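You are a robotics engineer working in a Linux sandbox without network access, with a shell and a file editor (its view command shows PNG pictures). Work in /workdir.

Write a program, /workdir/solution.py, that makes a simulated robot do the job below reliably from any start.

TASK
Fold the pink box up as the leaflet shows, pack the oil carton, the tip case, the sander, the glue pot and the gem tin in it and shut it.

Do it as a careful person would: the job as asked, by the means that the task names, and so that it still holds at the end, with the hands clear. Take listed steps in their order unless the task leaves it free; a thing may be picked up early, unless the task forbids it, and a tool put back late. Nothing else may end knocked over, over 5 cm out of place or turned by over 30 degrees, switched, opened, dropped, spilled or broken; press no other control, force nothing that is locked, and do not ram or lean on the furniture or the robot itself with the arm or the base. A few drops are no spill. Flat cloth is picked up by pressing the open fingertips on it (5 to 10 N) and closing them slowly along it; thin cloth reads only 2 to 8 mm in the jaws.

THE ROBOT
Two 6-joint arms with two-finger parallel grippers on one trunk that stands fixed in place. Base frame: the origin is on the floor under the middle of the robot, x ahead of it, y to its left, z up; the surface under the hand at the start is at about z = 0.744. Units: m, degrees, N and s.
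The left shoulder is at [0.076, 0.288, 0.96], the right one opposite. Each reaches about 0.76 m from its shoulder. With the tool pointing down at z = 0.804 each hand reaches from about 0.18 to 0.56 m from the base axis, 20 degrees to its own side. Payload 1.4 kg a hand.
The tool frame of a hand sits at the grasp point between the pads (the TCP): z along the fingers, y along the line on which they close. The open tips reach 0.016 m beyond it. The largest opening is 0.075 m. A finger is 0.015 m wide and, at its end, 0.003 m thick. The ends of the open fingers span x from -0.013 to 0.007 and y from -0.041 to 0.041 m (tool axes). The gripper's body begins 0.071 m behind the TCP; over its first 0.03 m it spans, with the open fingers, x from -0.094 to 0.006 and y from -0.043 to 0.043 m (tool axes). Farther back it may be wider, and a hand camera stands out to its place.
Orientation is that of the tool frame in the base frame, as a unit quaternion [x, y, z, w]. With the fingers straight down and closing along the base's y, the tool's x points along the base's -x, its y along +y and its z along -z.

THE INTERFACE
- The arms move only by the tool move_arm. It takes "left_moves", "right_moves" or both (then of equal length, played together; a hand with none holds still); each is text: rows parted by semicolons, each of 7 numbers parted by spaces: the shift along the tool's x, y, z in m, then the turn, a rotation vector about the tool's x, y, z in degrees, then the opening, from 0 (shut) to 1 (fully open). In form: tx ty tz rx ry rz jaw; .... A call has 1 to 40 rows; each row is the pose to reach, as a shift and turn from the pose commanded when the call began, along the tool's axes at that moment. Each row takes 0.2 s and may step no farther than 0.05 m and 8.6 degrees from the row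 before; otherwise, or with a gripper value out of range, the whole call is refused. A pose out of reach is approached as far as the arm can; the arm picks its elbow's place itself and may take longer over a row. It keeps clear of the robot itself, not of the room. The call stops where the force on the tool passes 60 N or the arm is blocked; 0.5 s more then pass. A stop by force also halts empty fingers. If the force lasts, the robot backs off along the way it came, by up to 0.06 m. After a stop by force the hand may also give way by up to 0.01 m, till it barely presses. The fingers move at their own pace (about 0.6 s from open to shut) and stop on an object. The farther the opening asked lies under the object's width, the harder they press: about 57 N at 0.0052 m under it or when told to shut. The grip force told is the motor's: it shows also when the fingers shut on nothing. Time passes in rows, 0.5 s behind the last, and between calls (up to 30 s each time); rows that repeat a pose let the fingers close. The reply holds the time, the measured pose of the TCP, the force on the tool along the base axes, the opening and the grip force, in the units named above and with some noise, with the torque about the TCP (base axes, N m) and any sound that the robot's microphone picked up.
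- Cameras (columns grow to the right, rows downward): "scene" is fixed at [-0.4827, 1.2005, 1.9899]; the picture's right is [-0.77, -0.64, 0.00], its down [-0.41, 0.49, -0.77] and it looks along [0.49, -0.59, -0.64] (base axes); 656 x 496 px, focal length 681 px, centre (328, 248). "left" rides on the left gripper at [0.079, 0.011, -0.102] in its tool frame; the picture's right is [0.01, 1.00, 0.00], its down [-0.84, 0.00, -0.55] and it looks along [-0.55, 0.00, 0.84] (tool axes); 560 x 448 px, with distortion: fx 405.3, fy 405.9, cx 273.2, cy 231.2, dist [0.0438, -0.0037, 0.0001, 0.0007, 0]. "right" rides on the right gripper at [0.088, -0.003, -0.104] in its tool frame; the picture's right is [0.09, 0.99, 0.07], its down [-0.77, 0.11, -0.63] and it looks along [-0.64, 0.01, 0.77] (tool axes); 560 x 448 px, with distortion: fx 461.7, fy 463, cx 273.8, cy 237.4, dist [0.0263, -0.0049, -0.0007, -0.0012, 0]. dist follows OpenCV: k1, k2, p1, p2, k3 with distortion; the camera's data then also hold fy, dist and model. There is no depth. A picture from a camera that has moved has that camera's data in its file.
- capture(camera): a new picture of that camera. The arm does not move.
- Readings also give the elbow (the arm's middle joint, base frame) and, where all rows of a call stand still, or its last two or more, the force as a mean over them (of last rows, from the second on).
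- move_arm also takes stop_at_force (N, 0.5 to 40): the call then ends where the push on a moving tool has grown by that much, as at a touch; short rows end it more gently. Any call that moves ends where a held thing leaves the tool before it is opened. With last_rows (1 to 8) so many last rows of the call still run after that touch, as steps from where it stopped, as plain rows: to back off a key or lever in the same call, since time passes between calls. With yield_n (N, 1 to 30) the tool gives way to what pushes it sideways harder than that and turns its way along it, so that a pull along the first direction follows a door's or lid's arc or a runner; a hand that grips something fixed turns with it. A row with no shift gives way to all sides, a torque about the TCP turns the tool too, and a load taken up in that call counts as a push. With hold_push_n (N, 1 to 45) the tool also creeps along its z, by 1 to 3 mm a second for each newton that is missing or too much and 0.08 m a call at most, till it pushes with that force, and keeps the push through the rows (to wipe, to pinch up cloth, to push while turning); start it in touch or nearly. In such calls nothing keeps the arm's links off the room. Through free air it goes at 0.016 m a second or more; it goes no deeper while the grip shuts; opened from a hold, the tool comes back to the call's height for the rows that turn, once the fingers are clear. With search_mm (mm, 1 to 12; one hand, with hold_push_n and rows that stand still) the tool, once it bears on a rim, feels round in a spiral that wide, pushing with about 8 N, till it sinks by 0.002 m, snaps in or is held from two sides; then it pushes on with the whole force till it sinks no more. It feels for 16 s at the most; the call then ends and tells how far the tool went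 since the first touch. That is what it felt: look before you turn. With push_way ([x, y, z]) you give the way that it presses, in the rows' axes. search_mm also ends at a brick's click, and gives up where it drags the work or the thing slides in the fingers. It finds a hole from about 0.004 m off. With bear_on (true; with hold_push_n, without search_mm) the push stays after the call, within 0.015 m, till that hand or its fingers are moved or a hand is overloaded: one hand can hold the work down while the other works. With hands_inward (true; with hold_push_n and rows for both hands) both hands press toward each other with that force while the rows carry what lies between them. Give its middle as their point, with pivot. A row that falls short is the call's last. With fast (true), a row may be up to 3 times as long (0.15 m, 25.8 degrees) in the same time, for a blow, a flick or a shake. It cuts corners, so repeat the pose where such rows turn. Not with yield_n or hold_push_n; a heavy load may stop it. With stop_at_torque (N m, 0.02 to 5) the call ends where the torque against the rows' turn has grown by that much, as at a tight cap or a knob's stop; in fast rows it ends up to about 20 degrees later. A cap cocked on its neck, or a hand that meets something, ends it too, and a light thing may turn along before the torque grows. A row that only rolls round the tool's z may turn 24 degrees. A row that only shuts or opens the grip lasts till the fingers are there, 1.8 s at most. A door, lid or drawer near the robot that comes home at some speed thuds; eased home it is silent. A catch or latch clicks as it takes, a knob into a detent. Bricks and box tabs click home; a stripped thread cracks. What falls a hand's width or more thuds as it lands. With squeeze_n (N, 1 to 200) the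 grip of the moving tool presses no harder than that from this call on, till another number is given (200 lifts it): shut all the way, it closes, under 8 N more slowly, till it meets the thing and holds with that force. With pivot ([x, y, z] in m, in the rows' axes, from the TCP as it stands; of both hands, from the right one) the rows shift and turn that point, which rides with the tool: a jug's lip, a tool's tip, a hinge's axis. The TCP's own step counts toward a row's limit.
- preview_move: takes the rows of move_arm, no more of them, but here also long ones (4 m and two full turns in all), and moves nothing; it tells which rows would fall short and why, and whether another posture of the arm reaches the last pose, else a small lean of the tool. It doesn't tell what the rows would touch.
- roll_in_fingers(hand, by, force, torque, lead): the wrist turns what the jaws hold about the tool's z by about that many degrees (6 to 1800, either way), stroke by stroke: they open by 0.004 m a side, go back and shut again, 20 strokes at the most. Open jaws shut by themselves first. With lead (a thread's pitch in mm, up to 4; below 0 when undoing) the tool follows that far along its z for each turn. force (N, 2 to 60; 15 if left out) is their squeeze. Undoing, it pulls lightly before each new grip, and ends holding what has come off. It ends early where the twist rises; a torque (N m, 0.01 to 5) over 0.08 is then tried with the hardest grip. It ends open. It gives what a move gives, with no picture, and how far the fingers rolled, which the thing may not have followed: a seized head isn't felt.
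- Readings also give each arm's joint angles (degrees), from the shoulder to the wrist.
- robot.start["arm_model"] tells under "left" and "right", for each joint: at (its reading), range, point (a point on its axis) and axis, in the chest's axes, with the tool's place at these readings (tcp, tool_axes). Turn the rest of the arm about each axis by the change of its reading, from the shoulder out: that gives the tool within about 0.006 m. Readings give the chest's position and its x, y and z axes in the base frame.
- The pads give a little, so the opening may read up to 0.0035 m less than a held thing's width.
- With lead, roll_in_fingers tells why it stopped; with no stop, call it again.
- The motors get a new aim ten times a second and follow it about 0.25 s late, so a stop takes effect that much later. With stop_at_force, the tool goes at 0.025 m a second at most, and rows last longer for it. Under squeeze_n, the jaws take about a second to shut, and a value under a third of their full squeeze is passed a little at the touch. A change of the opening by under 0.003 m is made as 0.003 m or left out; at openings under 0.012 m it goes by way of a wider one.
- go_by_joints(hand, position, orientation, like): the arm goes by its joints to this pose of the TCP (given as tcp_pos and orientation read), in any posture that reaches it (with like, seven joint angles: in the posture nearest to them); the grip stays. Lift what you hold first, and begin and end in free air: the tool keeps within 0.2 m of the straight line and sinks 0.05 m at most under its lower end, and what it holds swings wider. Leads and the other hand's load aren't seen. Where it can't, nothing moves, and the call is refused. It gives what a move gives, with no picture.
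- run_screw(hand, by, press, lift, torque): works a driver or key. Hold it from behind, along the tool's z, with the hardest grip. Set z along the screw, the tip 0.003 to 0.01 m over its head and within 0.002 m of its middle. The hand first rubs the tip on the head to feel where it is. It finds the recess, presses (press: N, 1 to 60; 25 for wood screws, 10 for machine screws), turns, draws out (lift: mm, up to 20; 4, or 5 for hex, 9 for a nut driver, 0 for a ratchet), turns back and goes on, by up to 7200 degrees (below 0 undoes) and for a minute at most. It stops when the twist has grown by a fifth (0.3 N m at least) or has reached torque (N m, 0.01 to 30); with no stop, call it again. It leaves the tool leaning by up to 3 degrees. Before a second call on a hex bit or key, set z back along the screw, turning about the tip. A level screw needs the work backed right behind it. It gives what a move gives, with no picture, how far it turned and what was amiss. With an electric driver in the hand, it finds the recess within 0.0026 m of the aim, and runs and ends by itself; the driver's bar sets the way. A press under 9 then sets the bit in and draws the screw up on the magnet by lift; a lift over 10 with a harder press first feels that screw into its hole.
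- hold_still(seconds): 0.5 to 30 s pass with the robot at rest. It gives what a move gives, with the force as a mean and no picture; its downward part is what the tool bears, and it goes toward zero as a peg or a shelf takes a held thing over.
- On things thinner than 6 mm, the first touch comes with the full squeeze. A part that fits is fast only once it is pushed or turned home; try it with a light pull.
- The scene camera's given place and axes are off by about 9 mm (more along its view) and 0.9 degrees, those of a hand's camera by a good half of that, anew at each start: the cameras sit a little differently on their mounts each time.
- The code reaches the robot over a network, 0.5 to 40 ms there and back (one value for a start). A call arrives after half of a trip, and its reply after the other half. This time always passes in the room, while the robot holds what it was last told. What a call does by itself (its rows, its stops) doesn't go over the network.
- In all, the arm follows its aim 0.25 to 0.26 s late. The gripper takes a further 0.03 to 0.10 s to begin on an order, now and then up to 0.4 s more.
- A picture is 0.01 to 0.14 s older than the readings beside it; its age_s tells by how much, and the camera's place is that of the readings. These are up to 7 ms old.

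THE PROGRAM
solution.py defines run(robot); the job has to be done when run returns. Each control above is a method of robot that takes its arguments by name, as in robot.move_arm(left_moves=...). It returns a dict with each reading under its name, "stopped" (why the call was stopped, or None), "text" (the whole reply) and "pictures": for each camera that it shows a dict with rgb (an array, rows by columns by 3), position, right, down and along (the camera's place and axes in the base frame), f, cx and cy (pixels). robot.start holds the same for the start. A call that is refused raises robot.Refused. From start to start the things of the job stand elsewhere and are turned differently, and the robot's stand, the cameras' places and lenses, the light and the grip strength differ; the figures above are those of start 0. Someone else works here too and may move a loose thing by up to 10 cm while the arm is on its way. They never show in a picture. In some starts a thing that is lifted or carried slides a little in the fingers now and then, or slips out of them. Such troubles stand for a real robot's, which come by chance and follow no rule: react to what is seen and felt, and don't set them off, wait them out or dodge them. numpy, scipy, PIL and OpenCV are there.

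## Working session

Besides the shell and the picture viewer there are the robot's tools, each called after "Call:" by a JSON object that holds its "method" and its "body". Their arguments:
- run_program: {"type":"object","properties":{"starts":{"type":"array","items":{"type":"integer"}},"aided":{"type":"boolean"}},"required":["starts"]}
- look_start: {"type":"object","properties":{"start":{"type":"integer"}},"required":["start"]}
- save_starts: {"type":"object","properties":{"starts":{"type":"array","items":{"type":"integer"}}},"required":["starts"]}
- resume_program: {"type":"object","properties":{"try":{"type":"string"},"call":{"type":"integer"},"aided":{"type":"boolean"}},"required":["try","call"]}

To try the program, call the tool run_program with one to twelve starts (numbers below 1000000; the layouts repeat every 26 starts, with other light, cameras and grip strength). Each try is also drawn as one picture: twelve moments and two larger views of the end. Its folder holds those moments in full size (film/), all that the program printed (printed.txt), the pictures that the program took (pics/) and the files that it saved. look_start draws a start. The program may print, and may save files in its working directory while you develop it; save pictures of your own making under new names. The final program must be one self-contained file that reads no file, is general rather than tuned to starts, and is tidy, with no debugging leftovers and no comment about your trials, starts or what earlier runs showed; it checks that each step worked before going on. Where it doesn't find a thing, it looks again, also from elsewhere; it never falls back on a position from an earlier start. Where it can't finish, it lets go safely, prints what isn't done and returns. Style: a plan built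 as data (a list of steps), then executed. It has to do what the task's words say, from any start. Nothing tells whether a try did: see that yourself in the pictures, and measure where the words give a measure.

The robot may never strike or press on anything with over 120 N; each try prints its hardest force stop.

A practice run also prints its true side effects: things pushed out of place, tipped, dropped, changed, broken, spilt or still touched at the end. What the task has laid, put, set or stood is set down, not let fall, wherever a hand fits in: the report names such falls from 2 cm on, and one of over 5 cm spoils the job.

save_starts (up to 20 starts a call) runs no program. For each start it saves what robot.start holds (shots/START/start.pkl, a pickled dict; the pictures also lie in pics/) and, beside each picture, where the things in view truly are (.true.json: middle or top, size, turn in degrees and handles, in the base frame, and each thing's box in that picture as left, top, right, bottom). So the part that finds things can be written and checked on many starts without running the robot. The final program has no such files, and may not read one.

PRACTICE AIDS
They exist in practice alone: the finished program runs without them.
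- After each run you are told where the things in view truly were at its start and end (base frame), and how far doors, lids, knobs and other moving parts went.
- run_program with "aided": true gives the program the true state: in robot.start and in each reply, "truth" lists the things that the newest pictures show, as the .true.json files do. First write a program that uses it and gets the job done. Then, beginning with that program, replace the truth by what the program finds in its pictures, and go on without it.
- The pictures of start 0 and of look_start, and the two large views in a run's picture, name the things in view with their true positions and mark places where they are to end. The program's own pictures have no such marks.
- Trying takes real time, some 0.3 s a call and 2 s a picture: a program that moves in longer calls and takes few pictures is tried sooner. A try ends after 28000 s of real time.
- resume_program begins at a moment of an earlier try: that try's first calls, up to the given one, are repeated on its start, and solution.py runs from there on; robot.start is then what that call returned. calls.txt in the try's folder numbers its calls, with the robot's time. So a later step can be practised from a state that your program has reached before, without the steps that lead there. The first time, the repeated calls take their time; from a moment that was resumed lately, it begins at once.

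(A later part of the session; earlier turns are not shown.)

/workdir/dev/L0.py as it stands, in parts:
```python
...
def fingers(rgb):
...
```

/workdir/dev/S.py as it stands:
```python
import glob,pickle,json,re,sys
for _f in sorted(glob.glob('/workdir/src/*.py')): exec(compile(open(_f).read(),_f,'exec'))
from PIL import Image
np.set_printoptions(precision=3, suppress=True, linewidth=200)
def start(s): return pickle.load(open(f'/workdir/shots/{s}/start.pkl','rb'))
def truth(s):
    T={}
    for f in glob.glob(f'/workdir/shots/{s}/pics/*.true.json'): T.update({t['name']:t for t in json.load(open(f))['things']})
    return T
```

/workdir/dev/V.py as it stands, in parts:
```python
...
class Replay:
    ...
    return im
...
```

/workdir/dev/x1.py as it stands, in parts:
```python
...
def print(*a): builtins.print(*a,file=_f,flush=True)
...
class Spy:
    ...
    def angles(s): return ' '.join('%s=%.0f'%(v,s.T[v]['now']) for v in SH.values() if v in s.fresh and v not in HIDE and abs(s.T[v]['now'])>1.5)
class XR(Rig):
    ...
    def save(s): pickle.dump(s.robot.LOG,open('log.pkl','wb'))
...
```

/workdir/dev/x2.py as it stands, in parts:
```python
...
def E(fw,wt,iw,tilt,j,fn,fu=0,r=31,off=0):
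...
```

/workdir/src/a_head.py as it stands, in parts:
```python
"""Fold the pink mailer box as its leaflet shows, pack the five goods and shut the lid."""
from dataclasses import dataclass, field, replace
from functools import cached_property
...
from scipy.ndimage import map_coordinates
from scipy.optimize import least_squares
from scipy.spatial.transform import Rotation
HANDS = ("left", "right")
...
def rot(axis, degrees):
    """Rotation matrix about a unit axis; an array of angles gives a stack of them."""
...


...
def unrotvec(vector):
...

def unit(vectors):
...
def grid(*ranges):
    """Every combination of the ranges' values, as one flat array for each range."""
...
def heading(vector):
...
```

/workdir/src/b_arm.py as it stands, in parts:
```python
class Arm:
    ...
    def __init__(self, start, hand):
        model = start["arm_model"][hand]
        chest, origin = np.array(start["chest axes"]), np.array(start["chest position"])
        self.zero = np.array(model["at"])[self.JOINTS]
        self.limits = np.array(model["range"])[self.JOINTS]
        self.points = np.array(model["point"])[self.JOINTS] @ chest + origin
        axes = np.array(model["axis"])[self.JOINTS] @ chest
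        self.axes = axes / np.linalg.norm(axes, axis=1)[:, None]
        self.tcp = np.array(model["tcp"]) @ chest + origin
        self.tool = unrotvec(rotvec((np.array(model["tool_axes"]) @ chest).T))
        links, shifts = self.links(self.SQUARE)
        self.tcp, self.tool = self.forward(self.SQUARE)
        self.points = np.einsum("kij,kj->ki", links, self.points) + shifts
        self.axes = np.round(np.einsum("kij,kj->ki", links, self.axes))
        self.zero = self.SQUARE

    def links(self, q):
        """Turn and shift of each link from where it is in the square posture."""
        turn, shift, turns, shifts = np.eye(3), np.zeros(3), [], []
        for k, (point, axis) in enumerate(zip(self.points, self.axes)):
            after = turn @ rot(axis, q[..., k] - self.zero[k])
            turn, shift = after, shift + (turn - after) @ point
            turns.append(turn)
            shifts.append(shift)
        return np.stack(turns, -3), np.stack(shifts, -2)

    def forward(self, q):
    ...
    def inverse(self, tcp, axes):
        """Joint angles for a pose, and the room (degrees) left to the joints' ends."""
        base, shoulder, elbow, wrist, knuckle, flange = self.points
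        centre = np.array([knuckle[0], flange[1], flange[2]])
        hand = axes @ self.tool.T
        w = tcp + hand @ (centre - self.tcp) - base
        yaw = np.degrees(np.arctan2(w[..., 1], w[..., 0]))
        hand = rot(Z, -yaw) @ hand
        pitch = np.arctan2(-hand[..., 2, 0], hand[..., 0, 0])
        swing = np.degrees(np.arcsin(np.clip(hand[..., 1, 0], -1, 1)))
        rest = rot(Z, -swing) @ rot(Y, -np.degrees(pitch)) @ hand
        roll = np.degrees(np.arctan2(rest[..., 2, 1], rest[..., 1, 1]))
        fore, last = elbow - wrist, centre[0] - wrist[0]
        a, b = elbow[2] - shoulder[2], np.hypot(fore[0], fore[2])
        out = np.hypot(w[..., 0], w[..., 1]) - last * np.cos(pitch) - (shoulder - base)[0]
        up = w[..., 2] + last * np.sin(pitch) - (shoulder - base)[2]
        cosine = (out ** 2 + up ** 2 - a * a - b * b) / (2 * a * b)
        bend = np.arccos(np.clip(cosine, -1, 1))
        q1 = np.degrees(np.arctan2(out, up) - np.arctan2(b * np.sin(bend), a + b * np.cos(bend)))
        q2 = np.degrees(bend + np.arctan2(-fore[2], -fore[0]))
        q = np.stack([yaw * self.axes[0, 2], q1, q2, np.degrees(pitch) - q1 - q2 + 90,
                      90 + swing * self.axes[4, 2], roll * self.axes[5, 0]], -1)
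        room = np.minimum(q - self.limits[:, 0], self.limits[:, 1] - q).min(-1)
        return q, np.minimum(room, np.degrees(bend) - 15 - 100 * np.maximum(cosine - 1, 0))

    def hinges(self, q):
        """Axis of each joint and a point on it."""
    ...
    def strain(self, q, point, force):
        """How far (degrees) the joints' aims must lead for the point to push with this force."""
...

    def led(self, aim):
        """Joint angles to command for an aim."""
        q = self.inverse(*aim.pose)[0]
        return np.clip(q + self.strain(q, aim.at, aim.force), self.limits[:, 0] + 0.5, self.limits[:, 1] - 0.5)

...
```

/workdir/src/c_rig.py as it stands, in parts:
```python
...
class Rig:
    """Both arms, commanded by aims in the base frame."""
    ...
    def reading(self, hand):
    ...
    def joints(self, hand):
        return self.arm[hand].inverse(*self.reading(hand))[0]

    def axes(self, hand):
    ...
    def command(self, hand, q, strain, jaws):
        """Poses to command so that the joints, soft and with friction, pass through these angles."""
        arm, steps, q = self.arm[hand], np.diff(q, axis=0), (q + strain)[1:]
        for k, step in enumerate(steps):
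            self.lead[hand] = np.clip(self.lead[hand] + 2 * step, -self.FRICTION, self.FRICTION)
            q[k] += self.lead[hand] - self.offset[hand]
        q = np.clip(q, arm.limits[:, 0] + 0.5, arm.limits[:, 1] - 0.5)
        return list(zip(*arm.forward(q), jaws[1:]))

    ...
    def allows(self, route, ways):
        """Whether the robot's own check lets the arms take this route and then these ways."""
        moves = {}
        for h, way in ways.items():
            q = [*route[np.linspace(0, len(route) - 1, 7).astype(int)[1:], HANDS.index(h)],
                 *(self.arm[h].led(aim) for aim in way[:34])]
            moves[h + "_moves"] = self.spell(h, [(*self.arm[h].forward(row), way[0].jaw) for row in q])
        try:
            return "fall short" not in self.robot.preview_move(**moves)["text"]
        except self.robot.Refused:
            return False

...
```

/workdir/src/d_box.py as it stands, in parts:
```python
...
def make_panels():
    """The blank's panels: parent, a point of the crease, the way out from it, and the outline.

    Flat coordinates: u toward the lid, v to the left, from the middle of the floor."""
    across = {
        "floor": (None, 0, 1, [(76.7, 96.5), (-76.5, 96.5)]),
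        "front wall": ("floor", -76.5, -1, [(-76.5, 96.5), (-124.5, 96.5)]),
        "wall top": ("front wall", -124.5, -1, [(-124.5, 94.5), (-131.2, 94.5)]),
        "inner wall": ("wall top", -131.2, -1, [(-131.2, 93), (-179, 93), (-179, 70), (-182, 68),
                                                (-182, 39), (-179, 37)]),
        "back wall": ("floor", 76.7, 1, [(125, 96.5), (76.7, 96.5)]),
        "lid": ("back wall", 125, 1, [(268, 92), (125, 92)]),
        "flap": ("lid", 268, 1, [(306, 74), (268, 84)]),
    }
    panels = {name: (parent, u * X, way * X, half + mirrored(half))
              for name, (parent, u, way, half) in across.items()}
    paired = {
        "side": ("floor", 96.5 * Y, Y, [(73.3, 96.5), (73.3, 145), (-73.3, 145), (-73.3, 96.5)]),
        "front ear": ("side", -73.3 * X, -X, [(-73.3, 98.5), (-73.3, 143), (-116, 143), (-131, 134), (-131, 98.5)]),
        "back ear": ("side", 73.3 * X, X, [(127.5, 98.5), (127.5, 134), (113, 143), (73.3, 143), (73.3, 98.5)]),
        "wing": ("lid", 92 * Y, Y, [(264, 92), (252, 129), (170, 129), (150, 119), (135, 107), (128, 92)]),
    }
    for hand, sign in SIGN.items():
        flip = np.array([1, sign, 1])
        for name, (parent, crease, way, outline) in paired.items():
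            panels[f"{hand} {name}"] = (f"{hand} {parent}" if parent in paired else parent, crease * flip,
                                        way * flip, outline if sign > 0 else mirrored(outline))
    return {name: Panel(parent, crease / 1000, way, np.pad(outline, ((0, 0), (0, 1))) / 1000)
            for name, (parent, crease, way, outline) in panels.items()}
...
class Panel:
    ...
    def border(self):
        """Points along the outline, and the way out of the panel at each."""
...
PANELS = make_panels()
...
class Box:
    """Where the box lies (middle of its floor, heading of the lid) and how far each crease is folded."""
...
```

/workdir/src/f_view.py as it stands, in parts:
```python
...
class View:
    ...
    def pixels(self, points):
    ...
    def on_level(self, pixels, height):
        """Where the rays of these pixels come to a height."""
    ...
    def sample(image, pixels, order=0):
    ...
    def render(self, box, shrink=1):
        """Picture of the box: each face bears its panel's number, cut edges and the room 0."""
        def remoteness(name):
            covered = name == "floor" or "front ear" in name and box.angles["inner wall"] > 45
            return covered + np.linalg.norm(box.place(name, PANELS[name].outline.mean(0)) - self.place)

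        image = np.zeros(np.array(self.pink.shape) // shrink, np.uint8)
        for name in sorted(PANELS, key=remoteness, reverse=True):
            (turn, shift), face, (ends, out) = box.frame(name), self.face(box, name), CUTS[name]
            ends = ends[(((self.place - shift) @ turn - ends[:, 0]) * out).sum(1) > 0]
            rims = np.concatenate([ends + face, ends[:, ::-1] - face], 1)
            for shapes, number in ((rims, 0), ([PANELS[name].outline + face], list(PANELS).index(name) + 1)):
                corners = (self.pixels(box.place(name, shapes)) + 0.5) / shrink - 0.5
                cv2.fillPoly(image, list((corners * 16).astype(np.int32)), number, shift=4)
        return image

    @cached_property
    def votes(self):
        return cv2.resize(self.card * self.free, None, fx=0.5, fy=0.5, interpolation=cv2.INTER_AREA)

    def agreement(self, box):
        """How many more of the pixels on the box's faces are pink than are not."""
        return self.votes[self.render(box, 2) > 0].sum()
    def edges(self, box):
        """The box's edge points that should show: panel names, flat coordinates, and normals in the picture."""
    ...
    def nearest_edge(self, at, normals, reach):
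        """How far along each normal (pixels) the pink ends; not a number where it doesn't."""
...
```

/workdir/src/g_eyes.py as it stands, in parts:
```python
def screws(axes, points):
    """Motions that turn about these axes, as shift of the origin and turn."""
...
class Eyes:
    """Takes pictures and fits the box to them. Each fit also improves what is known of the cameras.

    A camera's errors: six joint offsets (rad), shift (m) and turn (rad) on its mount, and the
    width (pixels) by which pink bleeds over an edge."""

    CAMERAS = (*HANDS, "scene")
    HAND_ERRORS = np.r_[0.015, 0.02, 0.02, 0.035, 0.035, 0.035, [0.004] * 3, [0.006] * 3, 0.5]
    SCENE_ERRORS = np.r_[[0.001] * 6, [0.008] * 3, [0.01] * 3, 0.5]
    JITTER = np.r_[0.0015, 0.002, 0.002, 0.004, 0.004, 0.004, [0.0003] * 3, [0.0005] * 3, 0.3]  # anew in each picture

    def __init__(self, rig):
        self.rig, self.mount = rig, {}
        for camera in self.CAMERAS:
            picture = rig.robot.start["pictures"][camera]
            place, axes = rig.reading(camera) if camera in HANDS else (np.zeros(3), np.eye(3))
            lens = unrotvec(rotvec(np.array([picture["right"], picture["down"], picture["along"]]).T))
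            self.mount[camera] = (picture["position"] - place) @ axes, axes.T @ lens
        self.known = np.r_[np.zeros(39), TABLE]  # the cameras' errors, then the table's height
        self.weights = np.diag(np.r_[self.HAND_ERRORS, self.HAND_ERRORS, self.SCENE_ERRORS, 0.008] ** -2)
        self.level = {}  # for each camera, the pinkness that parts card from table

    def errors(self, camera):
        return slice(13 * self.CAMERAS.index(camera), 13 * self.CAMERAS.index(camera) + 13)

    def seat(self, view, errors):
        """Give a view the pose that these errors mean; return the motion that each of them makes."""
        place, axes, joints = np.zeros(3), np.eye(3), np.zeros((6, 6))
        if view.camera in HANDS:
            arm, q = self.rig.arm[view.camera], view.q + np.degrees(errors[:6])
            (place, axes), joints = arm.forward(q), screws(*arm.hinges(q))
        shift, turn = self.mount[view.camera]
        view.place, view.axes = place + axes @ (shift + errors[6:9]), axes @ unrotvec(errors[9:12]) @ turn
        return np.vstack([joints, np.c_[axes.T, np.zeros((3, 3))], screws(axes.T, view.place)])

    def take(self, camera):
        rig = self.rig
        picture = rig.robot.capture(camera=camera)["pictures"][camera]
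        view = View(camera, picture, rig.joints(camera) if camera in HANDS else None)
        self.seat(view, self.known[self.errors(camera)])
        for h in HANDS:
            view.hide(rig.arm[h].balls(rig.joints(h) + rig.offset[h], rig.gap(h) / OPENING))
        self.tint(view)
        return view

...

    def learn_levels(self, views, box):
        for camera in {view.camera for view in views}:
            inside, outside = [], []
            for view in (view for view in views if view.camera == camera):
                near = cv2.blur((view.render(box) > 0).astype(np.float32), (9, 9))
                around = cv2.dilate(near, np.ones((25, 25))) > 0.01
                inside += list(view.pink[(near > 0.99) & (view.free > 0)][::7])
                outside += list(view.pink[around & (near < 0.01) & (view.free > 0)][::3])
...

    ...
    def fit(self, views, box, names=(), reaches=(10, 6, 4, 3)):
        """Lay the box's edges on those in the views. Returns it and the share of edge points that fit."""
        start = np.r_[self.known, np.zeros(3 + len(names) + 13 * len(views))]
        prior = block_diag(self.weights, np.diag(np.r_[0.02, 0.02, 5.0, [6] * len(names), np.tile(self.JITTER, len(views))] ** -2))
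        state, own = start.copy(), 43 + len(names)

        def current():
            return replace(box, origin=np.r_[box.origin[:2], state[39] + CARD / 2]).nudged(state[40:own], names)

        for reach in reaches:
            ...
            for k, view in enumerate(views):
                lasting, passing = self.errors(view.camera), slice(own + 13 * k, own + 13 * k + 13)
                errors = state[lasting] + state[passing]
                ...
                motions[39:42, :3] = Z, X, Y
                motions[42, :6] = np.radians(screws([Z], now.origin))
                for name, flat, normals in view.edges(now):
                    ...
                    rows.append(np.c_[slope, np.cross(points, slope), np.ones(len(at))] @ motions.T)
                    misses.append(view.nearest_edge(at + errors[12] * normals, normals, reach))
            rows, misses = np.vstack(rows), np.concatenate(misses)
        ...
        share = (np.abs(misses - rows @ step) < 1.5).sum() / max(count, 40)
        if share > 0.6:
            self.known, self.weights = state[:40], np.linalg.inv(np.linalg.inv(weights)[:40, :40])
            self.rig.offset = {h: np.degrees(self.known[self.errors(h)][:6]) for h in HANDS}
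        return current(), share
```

View /workdir/tmp/a.png

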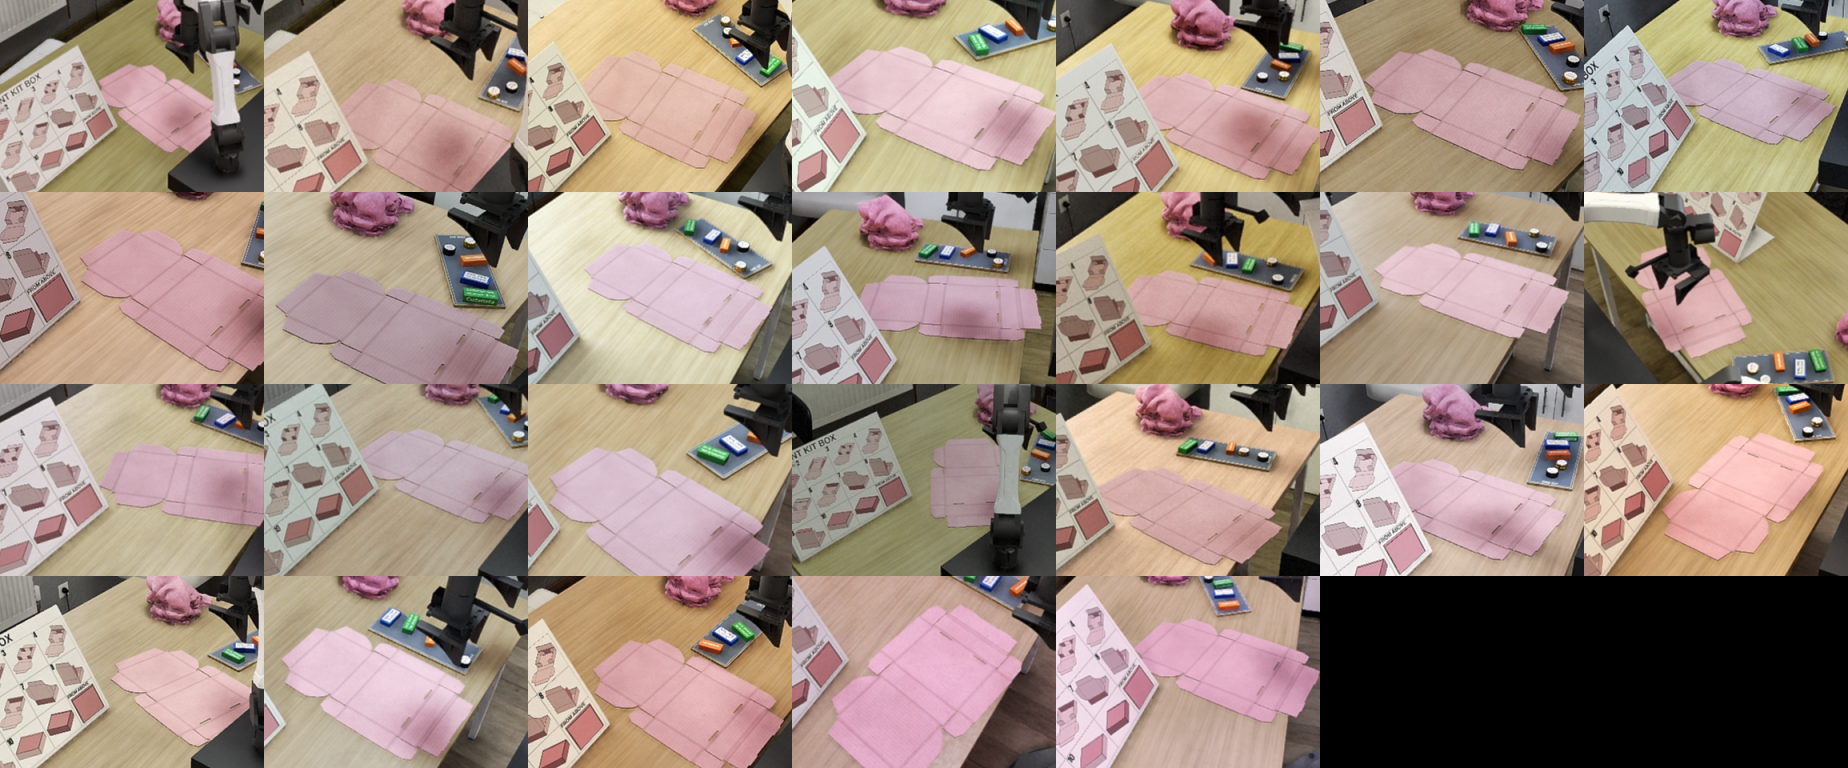

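```bash
cd /workdir; python3 - <<'EOF'
p='src/b_arm.py'; s=open(p).read()
s=s.replace("        self.zero = np.array(model[\"at\"])","        self.shift = np.zeros(3)  # where the arm truly stands, from where the model has it\n        self.zero = np.array(model[\"at\"])")
s=s.replace("np.eye(3), np.zeros(3), [], []","np.eye(3), self.shift, [], []").replace("(centre - self.tcp) - base\n","(centre - self.tcp) - base - self.shift\n")
s=s.replace('''    def led(self''','''    def sag(self, q):
        """How far (degrees) the hand's weight bends the joints beyond their readings."""
        tcp, axes = self.forward(q)
        return 0.085 * self.strain(q, tcp + axes @ [-0.03, 0, -0.12], -13 * Z)

    def led(self''')
open(p,'w').write(s)
p='src/c_rig.py'; s=open(p).read()
s=s.replace("        return self.arm[hand].inverse(*self.reading(hand))[0]\n",'''        arm, (tcp, axes) = self.arm[hand], self.reading(hand)
        q = arm.inverse(tcp + arm.shift, axes)[0]
        return q + arm.sag(q)
''')
s=s.replace("(q + strain)[1:]","(q + strain - self.arm[hand].sag(q))[1:]").replace('''        q = np.clip(q, arm.limits[:, 0] + 0.5, arm.limits[:, 1] - 0.5)
        return list(zip(*arm.forward(q), jaws[1:]))''','''        return list(zip(*self.commanded(hand, q), jaws[1:]))

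    def commanded(self, hand, q):
        """The pose to ask for, so that the joints' aims are truly these angles."""
        arm = self.arm[hand]
        q = q - arm.sag(q) - self.offset[hand]
        tcp, axes = arm.forward(np.clip(q, arm.limits[:, 0] + 0.5, arm.limits[:, 1] - 0.5))
        return tcp - arm.shift, axes''')
s=s.replace("arm, steps, q = self.arm[hand], np.diff(q, axis=0), (q + strain - self.arm[hand].sag(q))[1:]","steps, q = np.diff(q, axis=0), (q + strain)[1:]").replace("self.lead[hand] - self.offset[hand]","self.lead[hand]")
s=s.replace("(*self.arm[h].forward(row), way[0].jaw)","(*self.commanded(h, row), way[0].jaw)")
open(p,'w').write(s)
p='src/g_eyes.py'; s=open(p).read()
s=s.replace('''six joint offsets (rad), shift (m) and turn (rad) on its mount, and the
    width''','''six joint offsets (rad), shift (m) and turn (rad) on its mount, shift of
    the arm's foot, and the width''')
s=s.replace("[0.006] * 3, 0.5]","[0.006] * 3, [0.004] * 3, 0.5]").replace("[0.01] * 3, 0.5]","[0.01] * 3, [0.001] * 3, 0.5]").replace("[0.0005] * 3, 0.3]","[0.0005] * 6, 0.3]")
s=s.replace("np.zeros(39)","np.zeros(48)").replace("13 * self","16 * self").replace("(camera) + 13)","(camera) + 16)")
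s=s.replace('''            (place, axes), joints = arm.forward(q), screws(*arm.hinges(q))
''','''            (place, axes), joints = arm.forward(q), screws(*arm.hinges(q))
            place = place - arm.shift
''').replace("view.place, view.axes = place + axes @ (shift + errors[6:9]), axes","view.place, view.axes = place + errors[12:15] + axes @ (shift + errors[6:9]), axes").replace("screws(axes.T, view.place)])","screws(axes.T, view.place), np.eye(3, 6)])")
for a,b in (("13 * len","16 * len"),("43 + len","52 + len"),("state[39]","state[48]"),("state[40:own]","state[49:own]"),("own + 13 * k, own + 13 * k + 13","own + 16 * k, own + 16 * k + 16"),("[39:42,","[48:51,"),("motions[42,","motions[51,"),("[43 + i","[52 + i"),("errors[12] *","errors[15] *"),("state[:40]","state[:49]"),("[:40, :40]","[:49, :49]")): assert a in s,a; s=s.replace(a,b)
s=s.replace('''            self.rig.offset = {h: np.degrees(self.known[self.errors(h)][:6]) for h in HANDS}
''','''            for h in HANDS:
                errors = self.known[self.errors(h)]
                self.rig.offset[h], self.rig.arm[h].shift = np.degrees(errors[:6]), errors[12:15]
''').replace("share > 0.6","share > 0.5")
s=s.replace('''    def learn_levels(''','''    def see_fingertips(self, hand, views):
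        """Correct a camera's seat by where its pictures show the tips of the open fingers."""
        view, mount = copy(views[0]), slice(self.errors(hand).start + 6, self.errors(hand).start + 12)
        brightest = np.exp(np.max([v.logs.mean(2) for v in views], 0))

        def expected(errors, z=0.016):
            view.place, view.axes = self.mount[hand][0] + errors[:3], unrotvec(errors[3:]) @ self.mount[hand][1]
            return view.pixels(np.array([[0.0055, side * 0.0397, z] for side in (1, -1)]))

        seen, span = [], np.arange(-40, 40, 0.5)
        for at, root in zip(expected(self.known[mount]), expected(self.known[mount], 0)):
            window = at + span[:, None, None] * unit(at - root) + span[:, None] * (unit(at - root) @ [[0, 1], [-1, 0]])
            shades = view.sample(brightest, window, 1)
            parts = cv2.connectedComponents(np.uint8(shades < np.percentile(shades, [1, 70]).mean()))[1]
            finger = parts == np.bincount(parts[0], parts[0] > 0).argmax()
            top = np.flatnonzero(finger.sum(1) > 2).max(initial=0)
            if not (6 < top < len(span) - 3 and 0 < finger[top - 6].sum() < 36):
                return
            seen += list(window[top, round(np.flatnonzero(finger[top - 6]).mean())])
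        rows = np.zeros((4, len(self.known)))
        rows[:, mount] = approx_fprime(self.known[mount], lambda errors: expected(errors).ravel(), 1e-5)
        self.weights += rows.T @ rows
        self.known += np.linalg.solve(self.weights, rows.T @ (seen - expected(self.known[mount]).ravel()))

    def learn_levels(''')
open(p,'w').write(s)
p='src/a_head.py'; s=open(p).read()
s=s.replace("from dataclasses","from copy import copy\nfrom dataclasses").replace("import least_squares","import approx_fprime, least_squares")
open(p,'w').write(s)
EOF
cat > tmp/v1.py <<'EOF'
exec(open('/workdir/dev/V.py').read()); ims=[]
for s in (15,0,10,21):
  P=[]
  for idx in (range(2,35),[2,3,4,5,18,19,20,21],[6,7,8,11,22,23,24,27],[10,12,13,14,15,17,26,28,29,30,31,33]):
    R=Replay(f'runs/070_start{s}'); E=R.eyes; t=[t for t in R.start['truth'] if t['name']=='pink box'][0]; box=Box(np.array(t['centre'])+[.01,-.01,0],t['yaw']+93); t0=time.time()
    V=[R.view(i) for i in idx]
    for h in HANDS: E.see_fingertips(h,[v for v,i in zip(V,idx) if v.camera==h and R.L[i]['read'][h+'_gripper_width']>.074])
    box,sh=E.fit(V,box,(),(40,30,20,12,8,5,3,3))
    if not P: V0,b0,E0=V,box,E
    P.append([(R.rig.arm[v.camera].forward(v.q+R.rig.offset[v.camera])[0]-box.origin)@rot(Z,box.turn) for v in V0[:-1]])
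    print(s,np.round((box.origin-t['centre'])*1000,1),'%.1f %.2f'%(box.turn-90-t['yaw'],sh),*[np.round(E.known[k+6:k+9]*1000,1) for k in (0,16)],'tip diff',np.round(np.sqrt(((np.array(P[-1])-P[0])**2).mean(0))*1000,1))
  T={t['name']:t for e in R.L for t in e['truth']}
  if 'leaflet' in T and s in (0,15):
    l=T['leaflet']; print({k:l[k] for k in('centre','size','yaw')}); v=V0[-1]; lean=20; Rl=rot(Z,l['yaw']+90); o=np.array(l['centre'])+Rl@[-l['size'][1]/2,0,-l['size'][2]/2]
    a,c=np.meshgrid(np.arange(.25,-.25,-.001),np.arange(.33,-.03,-.001)); px=v.pixels(o+np.stack([c*np.sin(np.radians(lean)),a,c*np.cos(np.radians(lean))],-1)@Rl.T).astype(np.float32); ims.append(cv2.remap(v.rgb,px[...,0],px[...,1],cv2.INTER_LINEAR))
    im=v.rgb.copy()
    for p in v.pixels(l['centre']+(np.array(grid((-1,1),(-1,1),(-1,1))).T*l['size']/2)@rot(Z,l['yaw']).T): cv2.circle(im,tuple(p.astype(int)),2,(0,0,255),-1)
    c=v.pixels(np.array(l['centre'])); ims.append(cv2.resize(cv2.getRectSubPix(im,(333,240),tuple(map(float,c))),(500,360)))
Image.fromarray(np.vstack([np.hstack(ims[:2]),np.hstack(ims[2:])])).save('tmp/a.png')
EOF
python3 tmp/v1.py | tr -s ' '
```

```text
15 [-1.9 -3.2 0.8] -0.0 0.73 [-2.2 0.7 -1. ] [ 2.6 1.6 -5. ] tip diff [0. 0. 0.]
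15 [-2.7 -4.7 3.8] -1.0 0.69 [-2.7 0.7 -2.4] [ 2.9 1.8 -5.8] tip diff [1.5 1.6 2. ]
15 [-1.2 -4.5 1. ] -0.0 0.74 [-2. 1.3 -2.4] [ 2.2 1.5 -5.2] tip diff [0.5 0.3 1.1]
15 [-2.2 -3.5 2.6] 0.1 0.72 [-2.2 1.2 -1.5] [ 3.4 1.4 -5.6] tip diff [0.3 0.5 0.9]
0 [-9.5 -2.2 1.5] -0.6 0.60 [ 0.1 -1.9 2.2] [2.8 1.8 8.4] tip diff [0. 0. 0.]
0 [-6.7 -0.1 -0.8] -0.3 0.62 [ 0.3 -1.4 1.9] [2.6 2.5 7.2] tip diff [0.4 1.2 0.9]
0 [-7.5 1.9 -1.7] -0.3 0.57 [ 0.7 -0.6 1.8] [1.9 2.3 7. ] tip diff [3.4 2.1 1.5]
0 [-8.7 -2.5 5.2] -0.6 0.62 [ 0.4 -1.6 1.9] [2.7 2.2 7.7] tip diff [0.7 1.2 0.8]
{'centre': [0.569, 0.525, 0.877], 'size': [0.42, 0.193, 0.265], 'yaw': -87.0}
10 [ 2.2 3.7 -2.6] 0.8 0.70 [ 2.2 2.5 -2.4] [ 3.3 1.9 -6.1] tip diff [0. 0. 0.]
10 [2.5 2.1 0.4] 0.6 0.71 [ 2.8 2.2 -3.6] [ 3.5 1.3 -6.4] tip diff [0.6 0.8 1.1]
10 [ 1.2 5.6 -0.8] 1.4 0.70 [ 3.5 3. -3.5] [ 3.7 1.2 -6.2] tip diff [0.7 0.6 1.4]
10 [1. 4.9 2.2] 0.9 0.70 [ 3.4 2. -3.2] [ 3.4 1.9 -6.4] tip diff [1. 0.7 1.3]
21 [ 7.5 -0.3 1.4] 0.7 0.66 [ 4.7 -2.4 0.3] [-2.7 -4.5 -1.9] tip diff [0. 0. 0.]
21 [ 6.2 -0.1 3.3] 0.1 0.60 [ 5.4 -2.6 -0.4] [-2.3 -4.5 -2.5] tip diff [2.1 1. 0.7]
21 [ 6.3 -3.3 3.5] 1.2 0.70 [ 5.6 -1.5 -1. ] [-2.6 -4.6 -2.5] tip diff [1. 1.2 1.4]
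21 [ 7.2 -0.7 0.8] 0.8 0.68 [ 4.9 -2.2 -0.4] [-1.6 -4.1 -2.4] tip diff [0.5 0.6 0.9]Traceback (most recent call last):
  File "/workdir/tmp/v1.py", line 19, in <module>
    Image.fromarray(np.vstack([np.hstack(ims[:2]),np.hstack(ims[2:])])).save('tmp/a.png')
                                                  ~~~~~~~~~^^^^^^^^^
    return _nx.concatenate(arrs, 1, dtype=dtype, casting=casting)
           ~~~~~~~~~~~~~~~^^^^^^^^^^^^^^^^^^^^^^^^^^^^^^^^^^^^^^^
ValueError: need at least one array to concatenate
```

View /workdir/tmp/a.png

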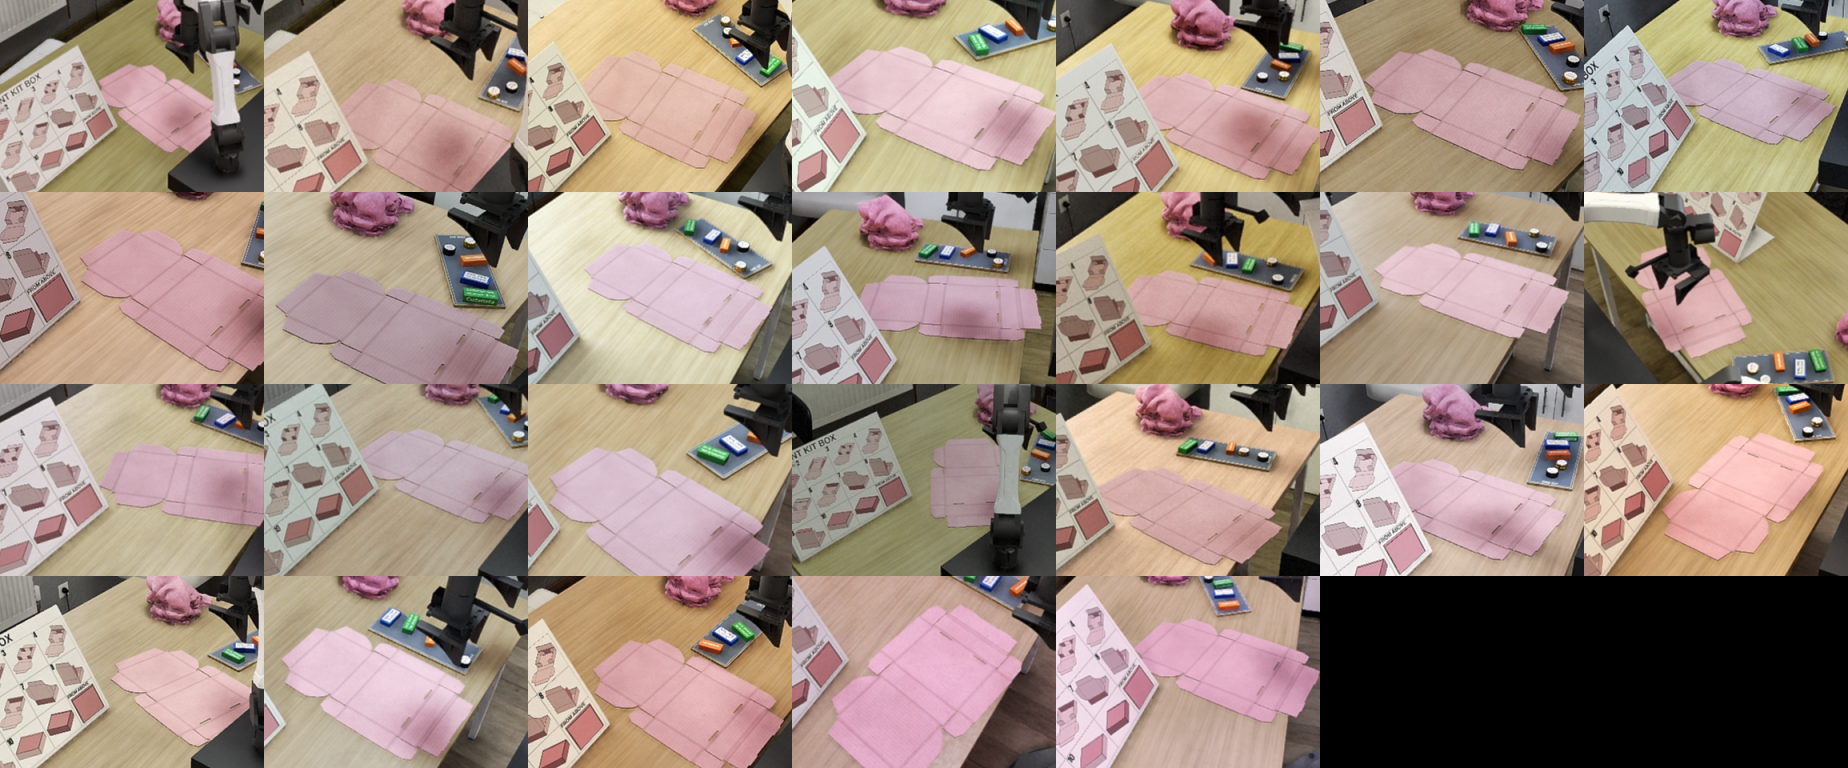

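```bash
cd /workdir; sed -i 's/^Image.fromarray.*/Image.fromarray(np.hstack(ims)).save("tmp\/a.png")/; s/for idx in (range(2,35),.*/for idx in (range(2,35),):/; /print(s,np.round/d' tmp/v1.py
python3 - <<'EOF'
s=open('/workdir/tmp/v1.py').read()
s=s.replace("  T={t['name']","""  res={}
  for v in V[:-1]:
    for n,flat,nr in v.edges(box):
        at=v.pixels(box.place(n,flat)); m=v.nearest_edge(at,nr,7); p=(v.on_level(at+m[:,None]*nr,box.origin[2]+.0015)-box.origin)@rot(Z,box.turn); B,O=PANELS[n].border
        for f,g in zip(flat,p):
            o=O[np.linalg.norm(B-f,axis=1).argmin()]; res.setdefault((n.replace('left ','').replace('right ',''),round(heading(o*[1,np.sign(f[1]),1]+[0,1e-9,0]))),[]).append((g-f)@o*1000)
  ALL.append(res)
  T={t['name']""").replace("ims=[]","ims=[]; ALL=[]")
s+="""
for k in ALL[0]: print(k,*['%.1f(%d%%)'%(np.nanmedian(r[k]),100*np.isfinite(r[k]).mean()) for r in ALL if k in r],len(ALL[0][k]))
"""
open('/workdir/tmp/v3.py','w').write(s)
EOF
python3 tmp/v3.py 2>&1 | grep -v -i warn
```

```text
  for k in ALL[0]: print(k,*['%.1f(%d%%)'%(np.nanmedian(r[k]),100*np.isfinite(r[k]).mean()) for r in ALL if k in r],len(ALL[0][k]))
{'centre': [0.569, 0.525, 0.877], 'size': [0.42, 0.193, 0.265], 'yaw': -87.0}
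('floor', 90) 2.5(3%) 1.0(3%) 0.9(2%) 4.5(3%) 55
('front wall', 90) 3.7(16%) 3.2(8%) 2.1(4%) 3.1(9%) 283
('wall top', 90) 0.9(70%) 0.9(48%) 0.8(64%) 0.7(72%) 44
('inner wall', 90) 0.4(97%) 0.6(90%) 0.8(99%) 0.4(81%) 342
('inner wall', 180) 0.0(95%) 0.5(92%) 0.6(96%) 0.4(83%) 570
('back wall', 90) 0.4(55%) 0.6(37%) 0.5(46%) 0.0(73%) 219
('back wall', 0) 0.2(41%) 0.4(50%) 0.7(48%) 0.4(70%) 39
('lid', 90) 1.5(93%) 1.4(79%) 1.8(90%) 1.0(89%) 48
('lid', 0) 0.0(100%) 1.4(93%) 0.9(93%) 0.9(77%) 27
('side', 90) 0.0(96%) 0.4(84%) 0.4(99%) -0.0(91%) 1284
('front ear', 90) 0.5(95%) 0.7(89%) 0.7(98%) 0.3(92%) 323
('front ear', 121) 0.4(97%) 0.4(86%) 0.6(100%) 0.0(80%) 120
('front ear', 180) 3.5(96%) 3.8(82%) 3.7(98%) 3.2(82%) 289
('front ear', -90) -0.4(22%) -0.3(10%) 0.0(9%) 0.0(16%) 374
('back ear', 0) 0.9(90%) 0.9(89%) 1.3(94%) 0.6(90%) 242
('back ear', 58) -1.3(96%) -1.5(93%) -1.1(100%) -1.6(95%) 93
('back ear', 90) -0.0(97%) -0.0(94%) 0.0(100%) -0.0(93%) 235
('back ear', -90) -0.7(51%) -0.4(34%) -0.6(45%) -0.4(64%) 237
('wing', 18) -4.2(99%) -3.5(97%) -3.3(100%) -3.9(89%) 106
('wing', 90) 2.4(97%) 2.9(92%) 3.1(92%) 2.3(90%) 319
('wing', 117) 1.0(98%) 1.2(94%) 1.2(96%) 0.7(100%) 109
('wing', 129) 0.5(97%) 0.7(95%) 0.6(97%) 0.0(95%) 103
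('wing', 155) 0.2(91%) 0.5(80%) 0.5(83%) -0.0(84%) 111
('side', 180) nan(0%) nan(0%) nan(0%) 1.7(80%) 2
('side', 0) 0.7(88%) 1.9(80%) 3.0(83%) 0.8(100%) 9
('flap', 75) 1.2(98%) 2.7(97%) 2.2(100%) 1.8(89%) 83
('flap', 0) -0.0(98%) 1.2(88%) 1.0(88%) 0.0(87%) 226
('front wall', 180) 3.7(100%) 3.6(50%) 4.0(100%) 2.7(100%) 1
('front wall', 0) nan(0%) nan(0%) nan(0%) nan(0%) 4
('back wall', 180) nan(0%) nan(0%) 2
('side', -90) nan(0%) nan(0%) nan(0%) 2
```

```bash
cd /workdir; cp tmp/a.png tmp/leaf.png; cat > tmp/v4.py <<'EOF'
exec(open('/workdir/dev/V.py').read())
R=Replay('runs/070_start10'); E=R.eyes; t=[t for t in R.start['truth'] if t['name']=='pink box'][0]; box=Box(np.array(t['centre']),t['yaw']+90); V=[R.view(i) for i in range(2,34)]; box,sh=E.fit(V,box,(),(40,30,20,12,8,5,3,3))
k=3.4; u,w=np.meshgrid(np.arange(-190,315,1/k),np.arange(152,30,-1/k)); A=0;N=0
for v in V:
  for sg in (1,-1):
    px=v.pixels(box.place('floor',np.stack([u,sg*w,0*u+1.5],-1)/1000)).astype(np.float32); m=cv2.remap(v.free,px[...,0],px[...,1],0)[...,None]*1.; A=A+m*cv2.remap(v.rgb,px[...,0],px[...,1],1); N=N+m
im=(A/N).astype(np.uint8); P=lambda p:(int(round((p[0]+190)*k)),int(round((152-p[1])*k)))
for n in PANELS:
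    for p in PANELS[n].border[0]*1000: cv2.circle(im,P(p),1,(0,0,255),-1)
    for p in PANELS[n].outline*1000: cv2.circle(im,P(p),2,(255,0,0),-1)
for x in range(-180,311,20): cv2.putText(im,str(x),P((x,32)),0,.4,(0,0,0)); cv2.line(im,P((x,30)),P((x,36)),(0,0,0))
l=np.array(Image.open('tmp/leaf.png')); Image.fromarray(np.vstack([im,np.pad(l,((0,0),(0,im.shape[1]-l.shape[1]),(0,0)))])).save('tmp/a.png')
EOF
python3 tmp/v4.py
```

```text
(no output)
```

View /workdir/tmp/a.png

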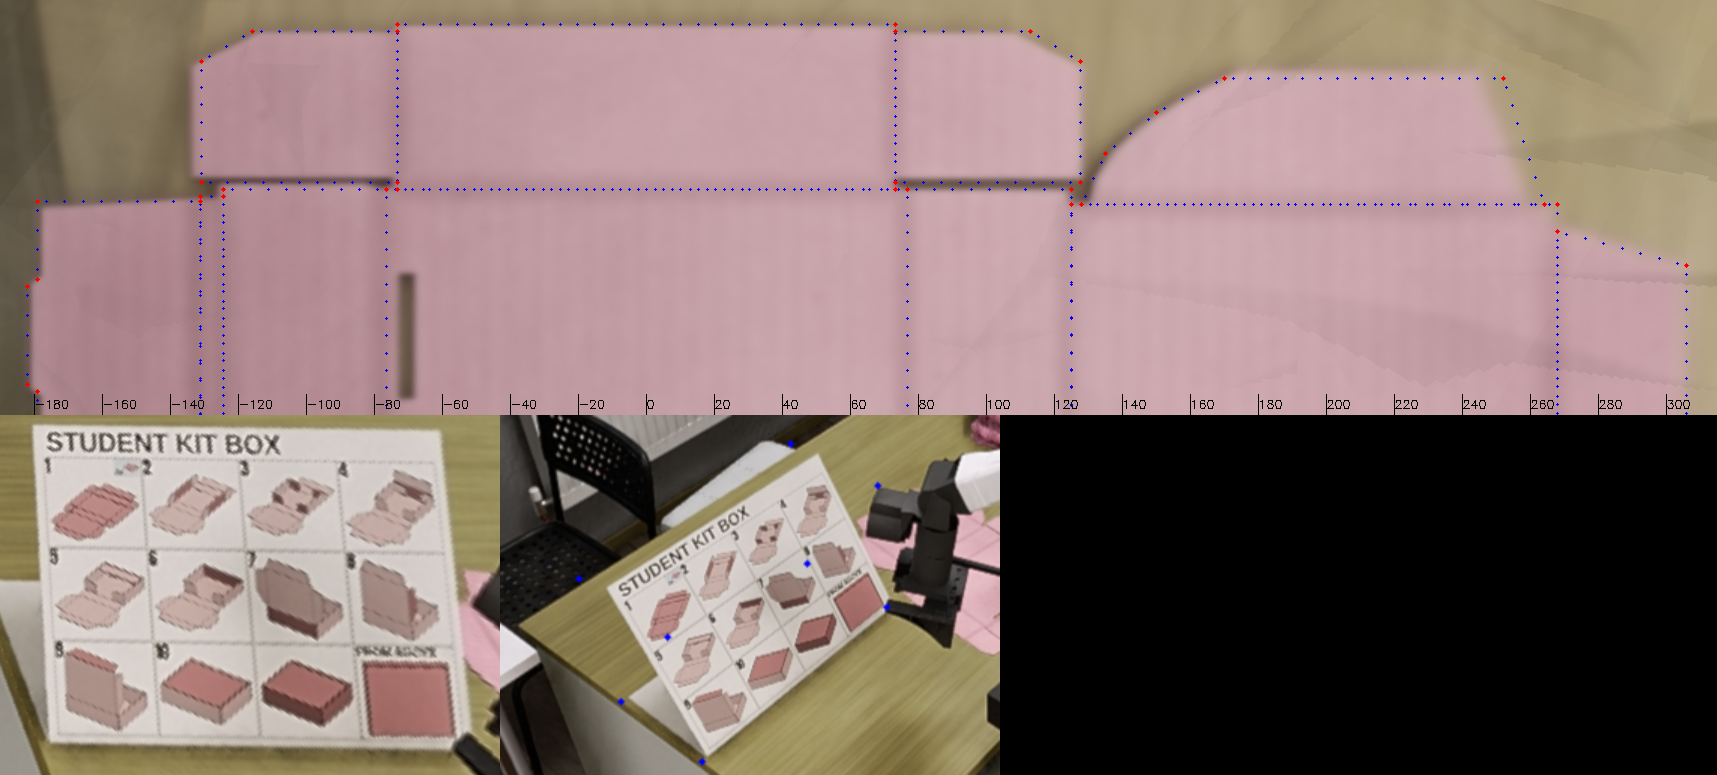

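```bash
cd /workdir; python3 - <<'EOF'
p='src/d_box.py'; s=open(p).read()
for a,b in (("[(-131.2, 93), (-179, 93),","[(-131.2, 94), (-179, 92),"),("[(268, 92), (125, 92)]","[(268, 93), (125, 93)]"),("[(306, 74), (268, 84)]","[(306, 75.5), (268, 86)]"),
("[(-73.3, 98.5), (-73.3, 143), (-116, 143), (-131, 134), (-131, 98.5)]","[(-73.3, 99.5), (-73.3, 143), (-116, 143), (-134, 133), (-134, 99.5)]"),
("[(127.5, 98.5), (127.5, 134), (113, 143), (73.3, 143), (73.3, 98.5)]","[(128, 99.5), (128, 132.5), (110, 143), (73.3, 143), (73.3, 99.5)]"),
("92 * Y, Y, [(264, 92), (252, 129), (170, 129), (150, 119), (135, 107), (128, 92)]","93 * Y, Y, [(260, 93), (244, 131.5), (174, 131.5), (150, 119.5), (135, 107), (130, 93)]")):
    assert a in s,a; s=s.replace(a,b)
open(p,'w').write(s)
p='src/f_view.py'; s=open(p).read()
s=s.replace('''        return image

    @cached''','''        return image

    def from_above(self, image, xs, ys, height):
        """What a picture shows of a level plane: one row for each x, one column for each y."""
        pixels = self.pixels(np.stack(np.meshgrid(xs, ys, height, indexing="ij"), -1)[:, :, 0]).astype(np.float32)
        return cv2.remap(image, pixels, None, cv2.INTER_LINEAR)

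    @cached''')
open(p,'w').write(s)
EOF
cat > tmp/p3.py <<'EOF'
exec(open('/workdir/dev/V.py').read()); ims=[]
class F: 
    def capture(s,camera): return s.start
for s in range(26):
    f=F(); f.start=start(s); rig=Rig(f); E=Eyes(rig); T=truth(s)
    for h in HANDS:
        v=E.take(h); row=[]
        for n in ('glue pot','gem tin','tip case','sander','oil carton'):
            c=np.array(T[n]['centre']); d=np.arange(-.045,.045,.001)
            if v.sample(v.free,v.pixels(c[None]))[0]: ims.append((n,v.from_above(v.rgb,c[0]+d,c[1]+d,c[2]+.009)))
rows=[]
for n in ('glue pot','gem tin','tip case','sander','oil carton'):
    r=[i for k,i in ims if k==n][:18]; rows.append(np.hstack(r+[0*r[0]]*(18-len(r)))); print(n,np.array([truth(s)[n]['size'] for s in range(26)]).min(0),np.array([truth(s)[n]['size'] for s in range(26)]).max(0))
print(np.array([truth(s)['kit goods board']['size'] for s in range(26) if 'kit goods board' in truth(s)]).T)
Image.fromarray(np.vstack(rows)).save('tmp/a.png')
EOF
python3 tmp/p3.py
```

```text
Traceback (most recent call last):
  File "/workdir/tmp/p3.py", line 9, in <module>
    c=np.array(T[n]['centre']); d=np.arange(-.045,.045,.001)
               ~^^^
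KeyError: 'gem tin'
```

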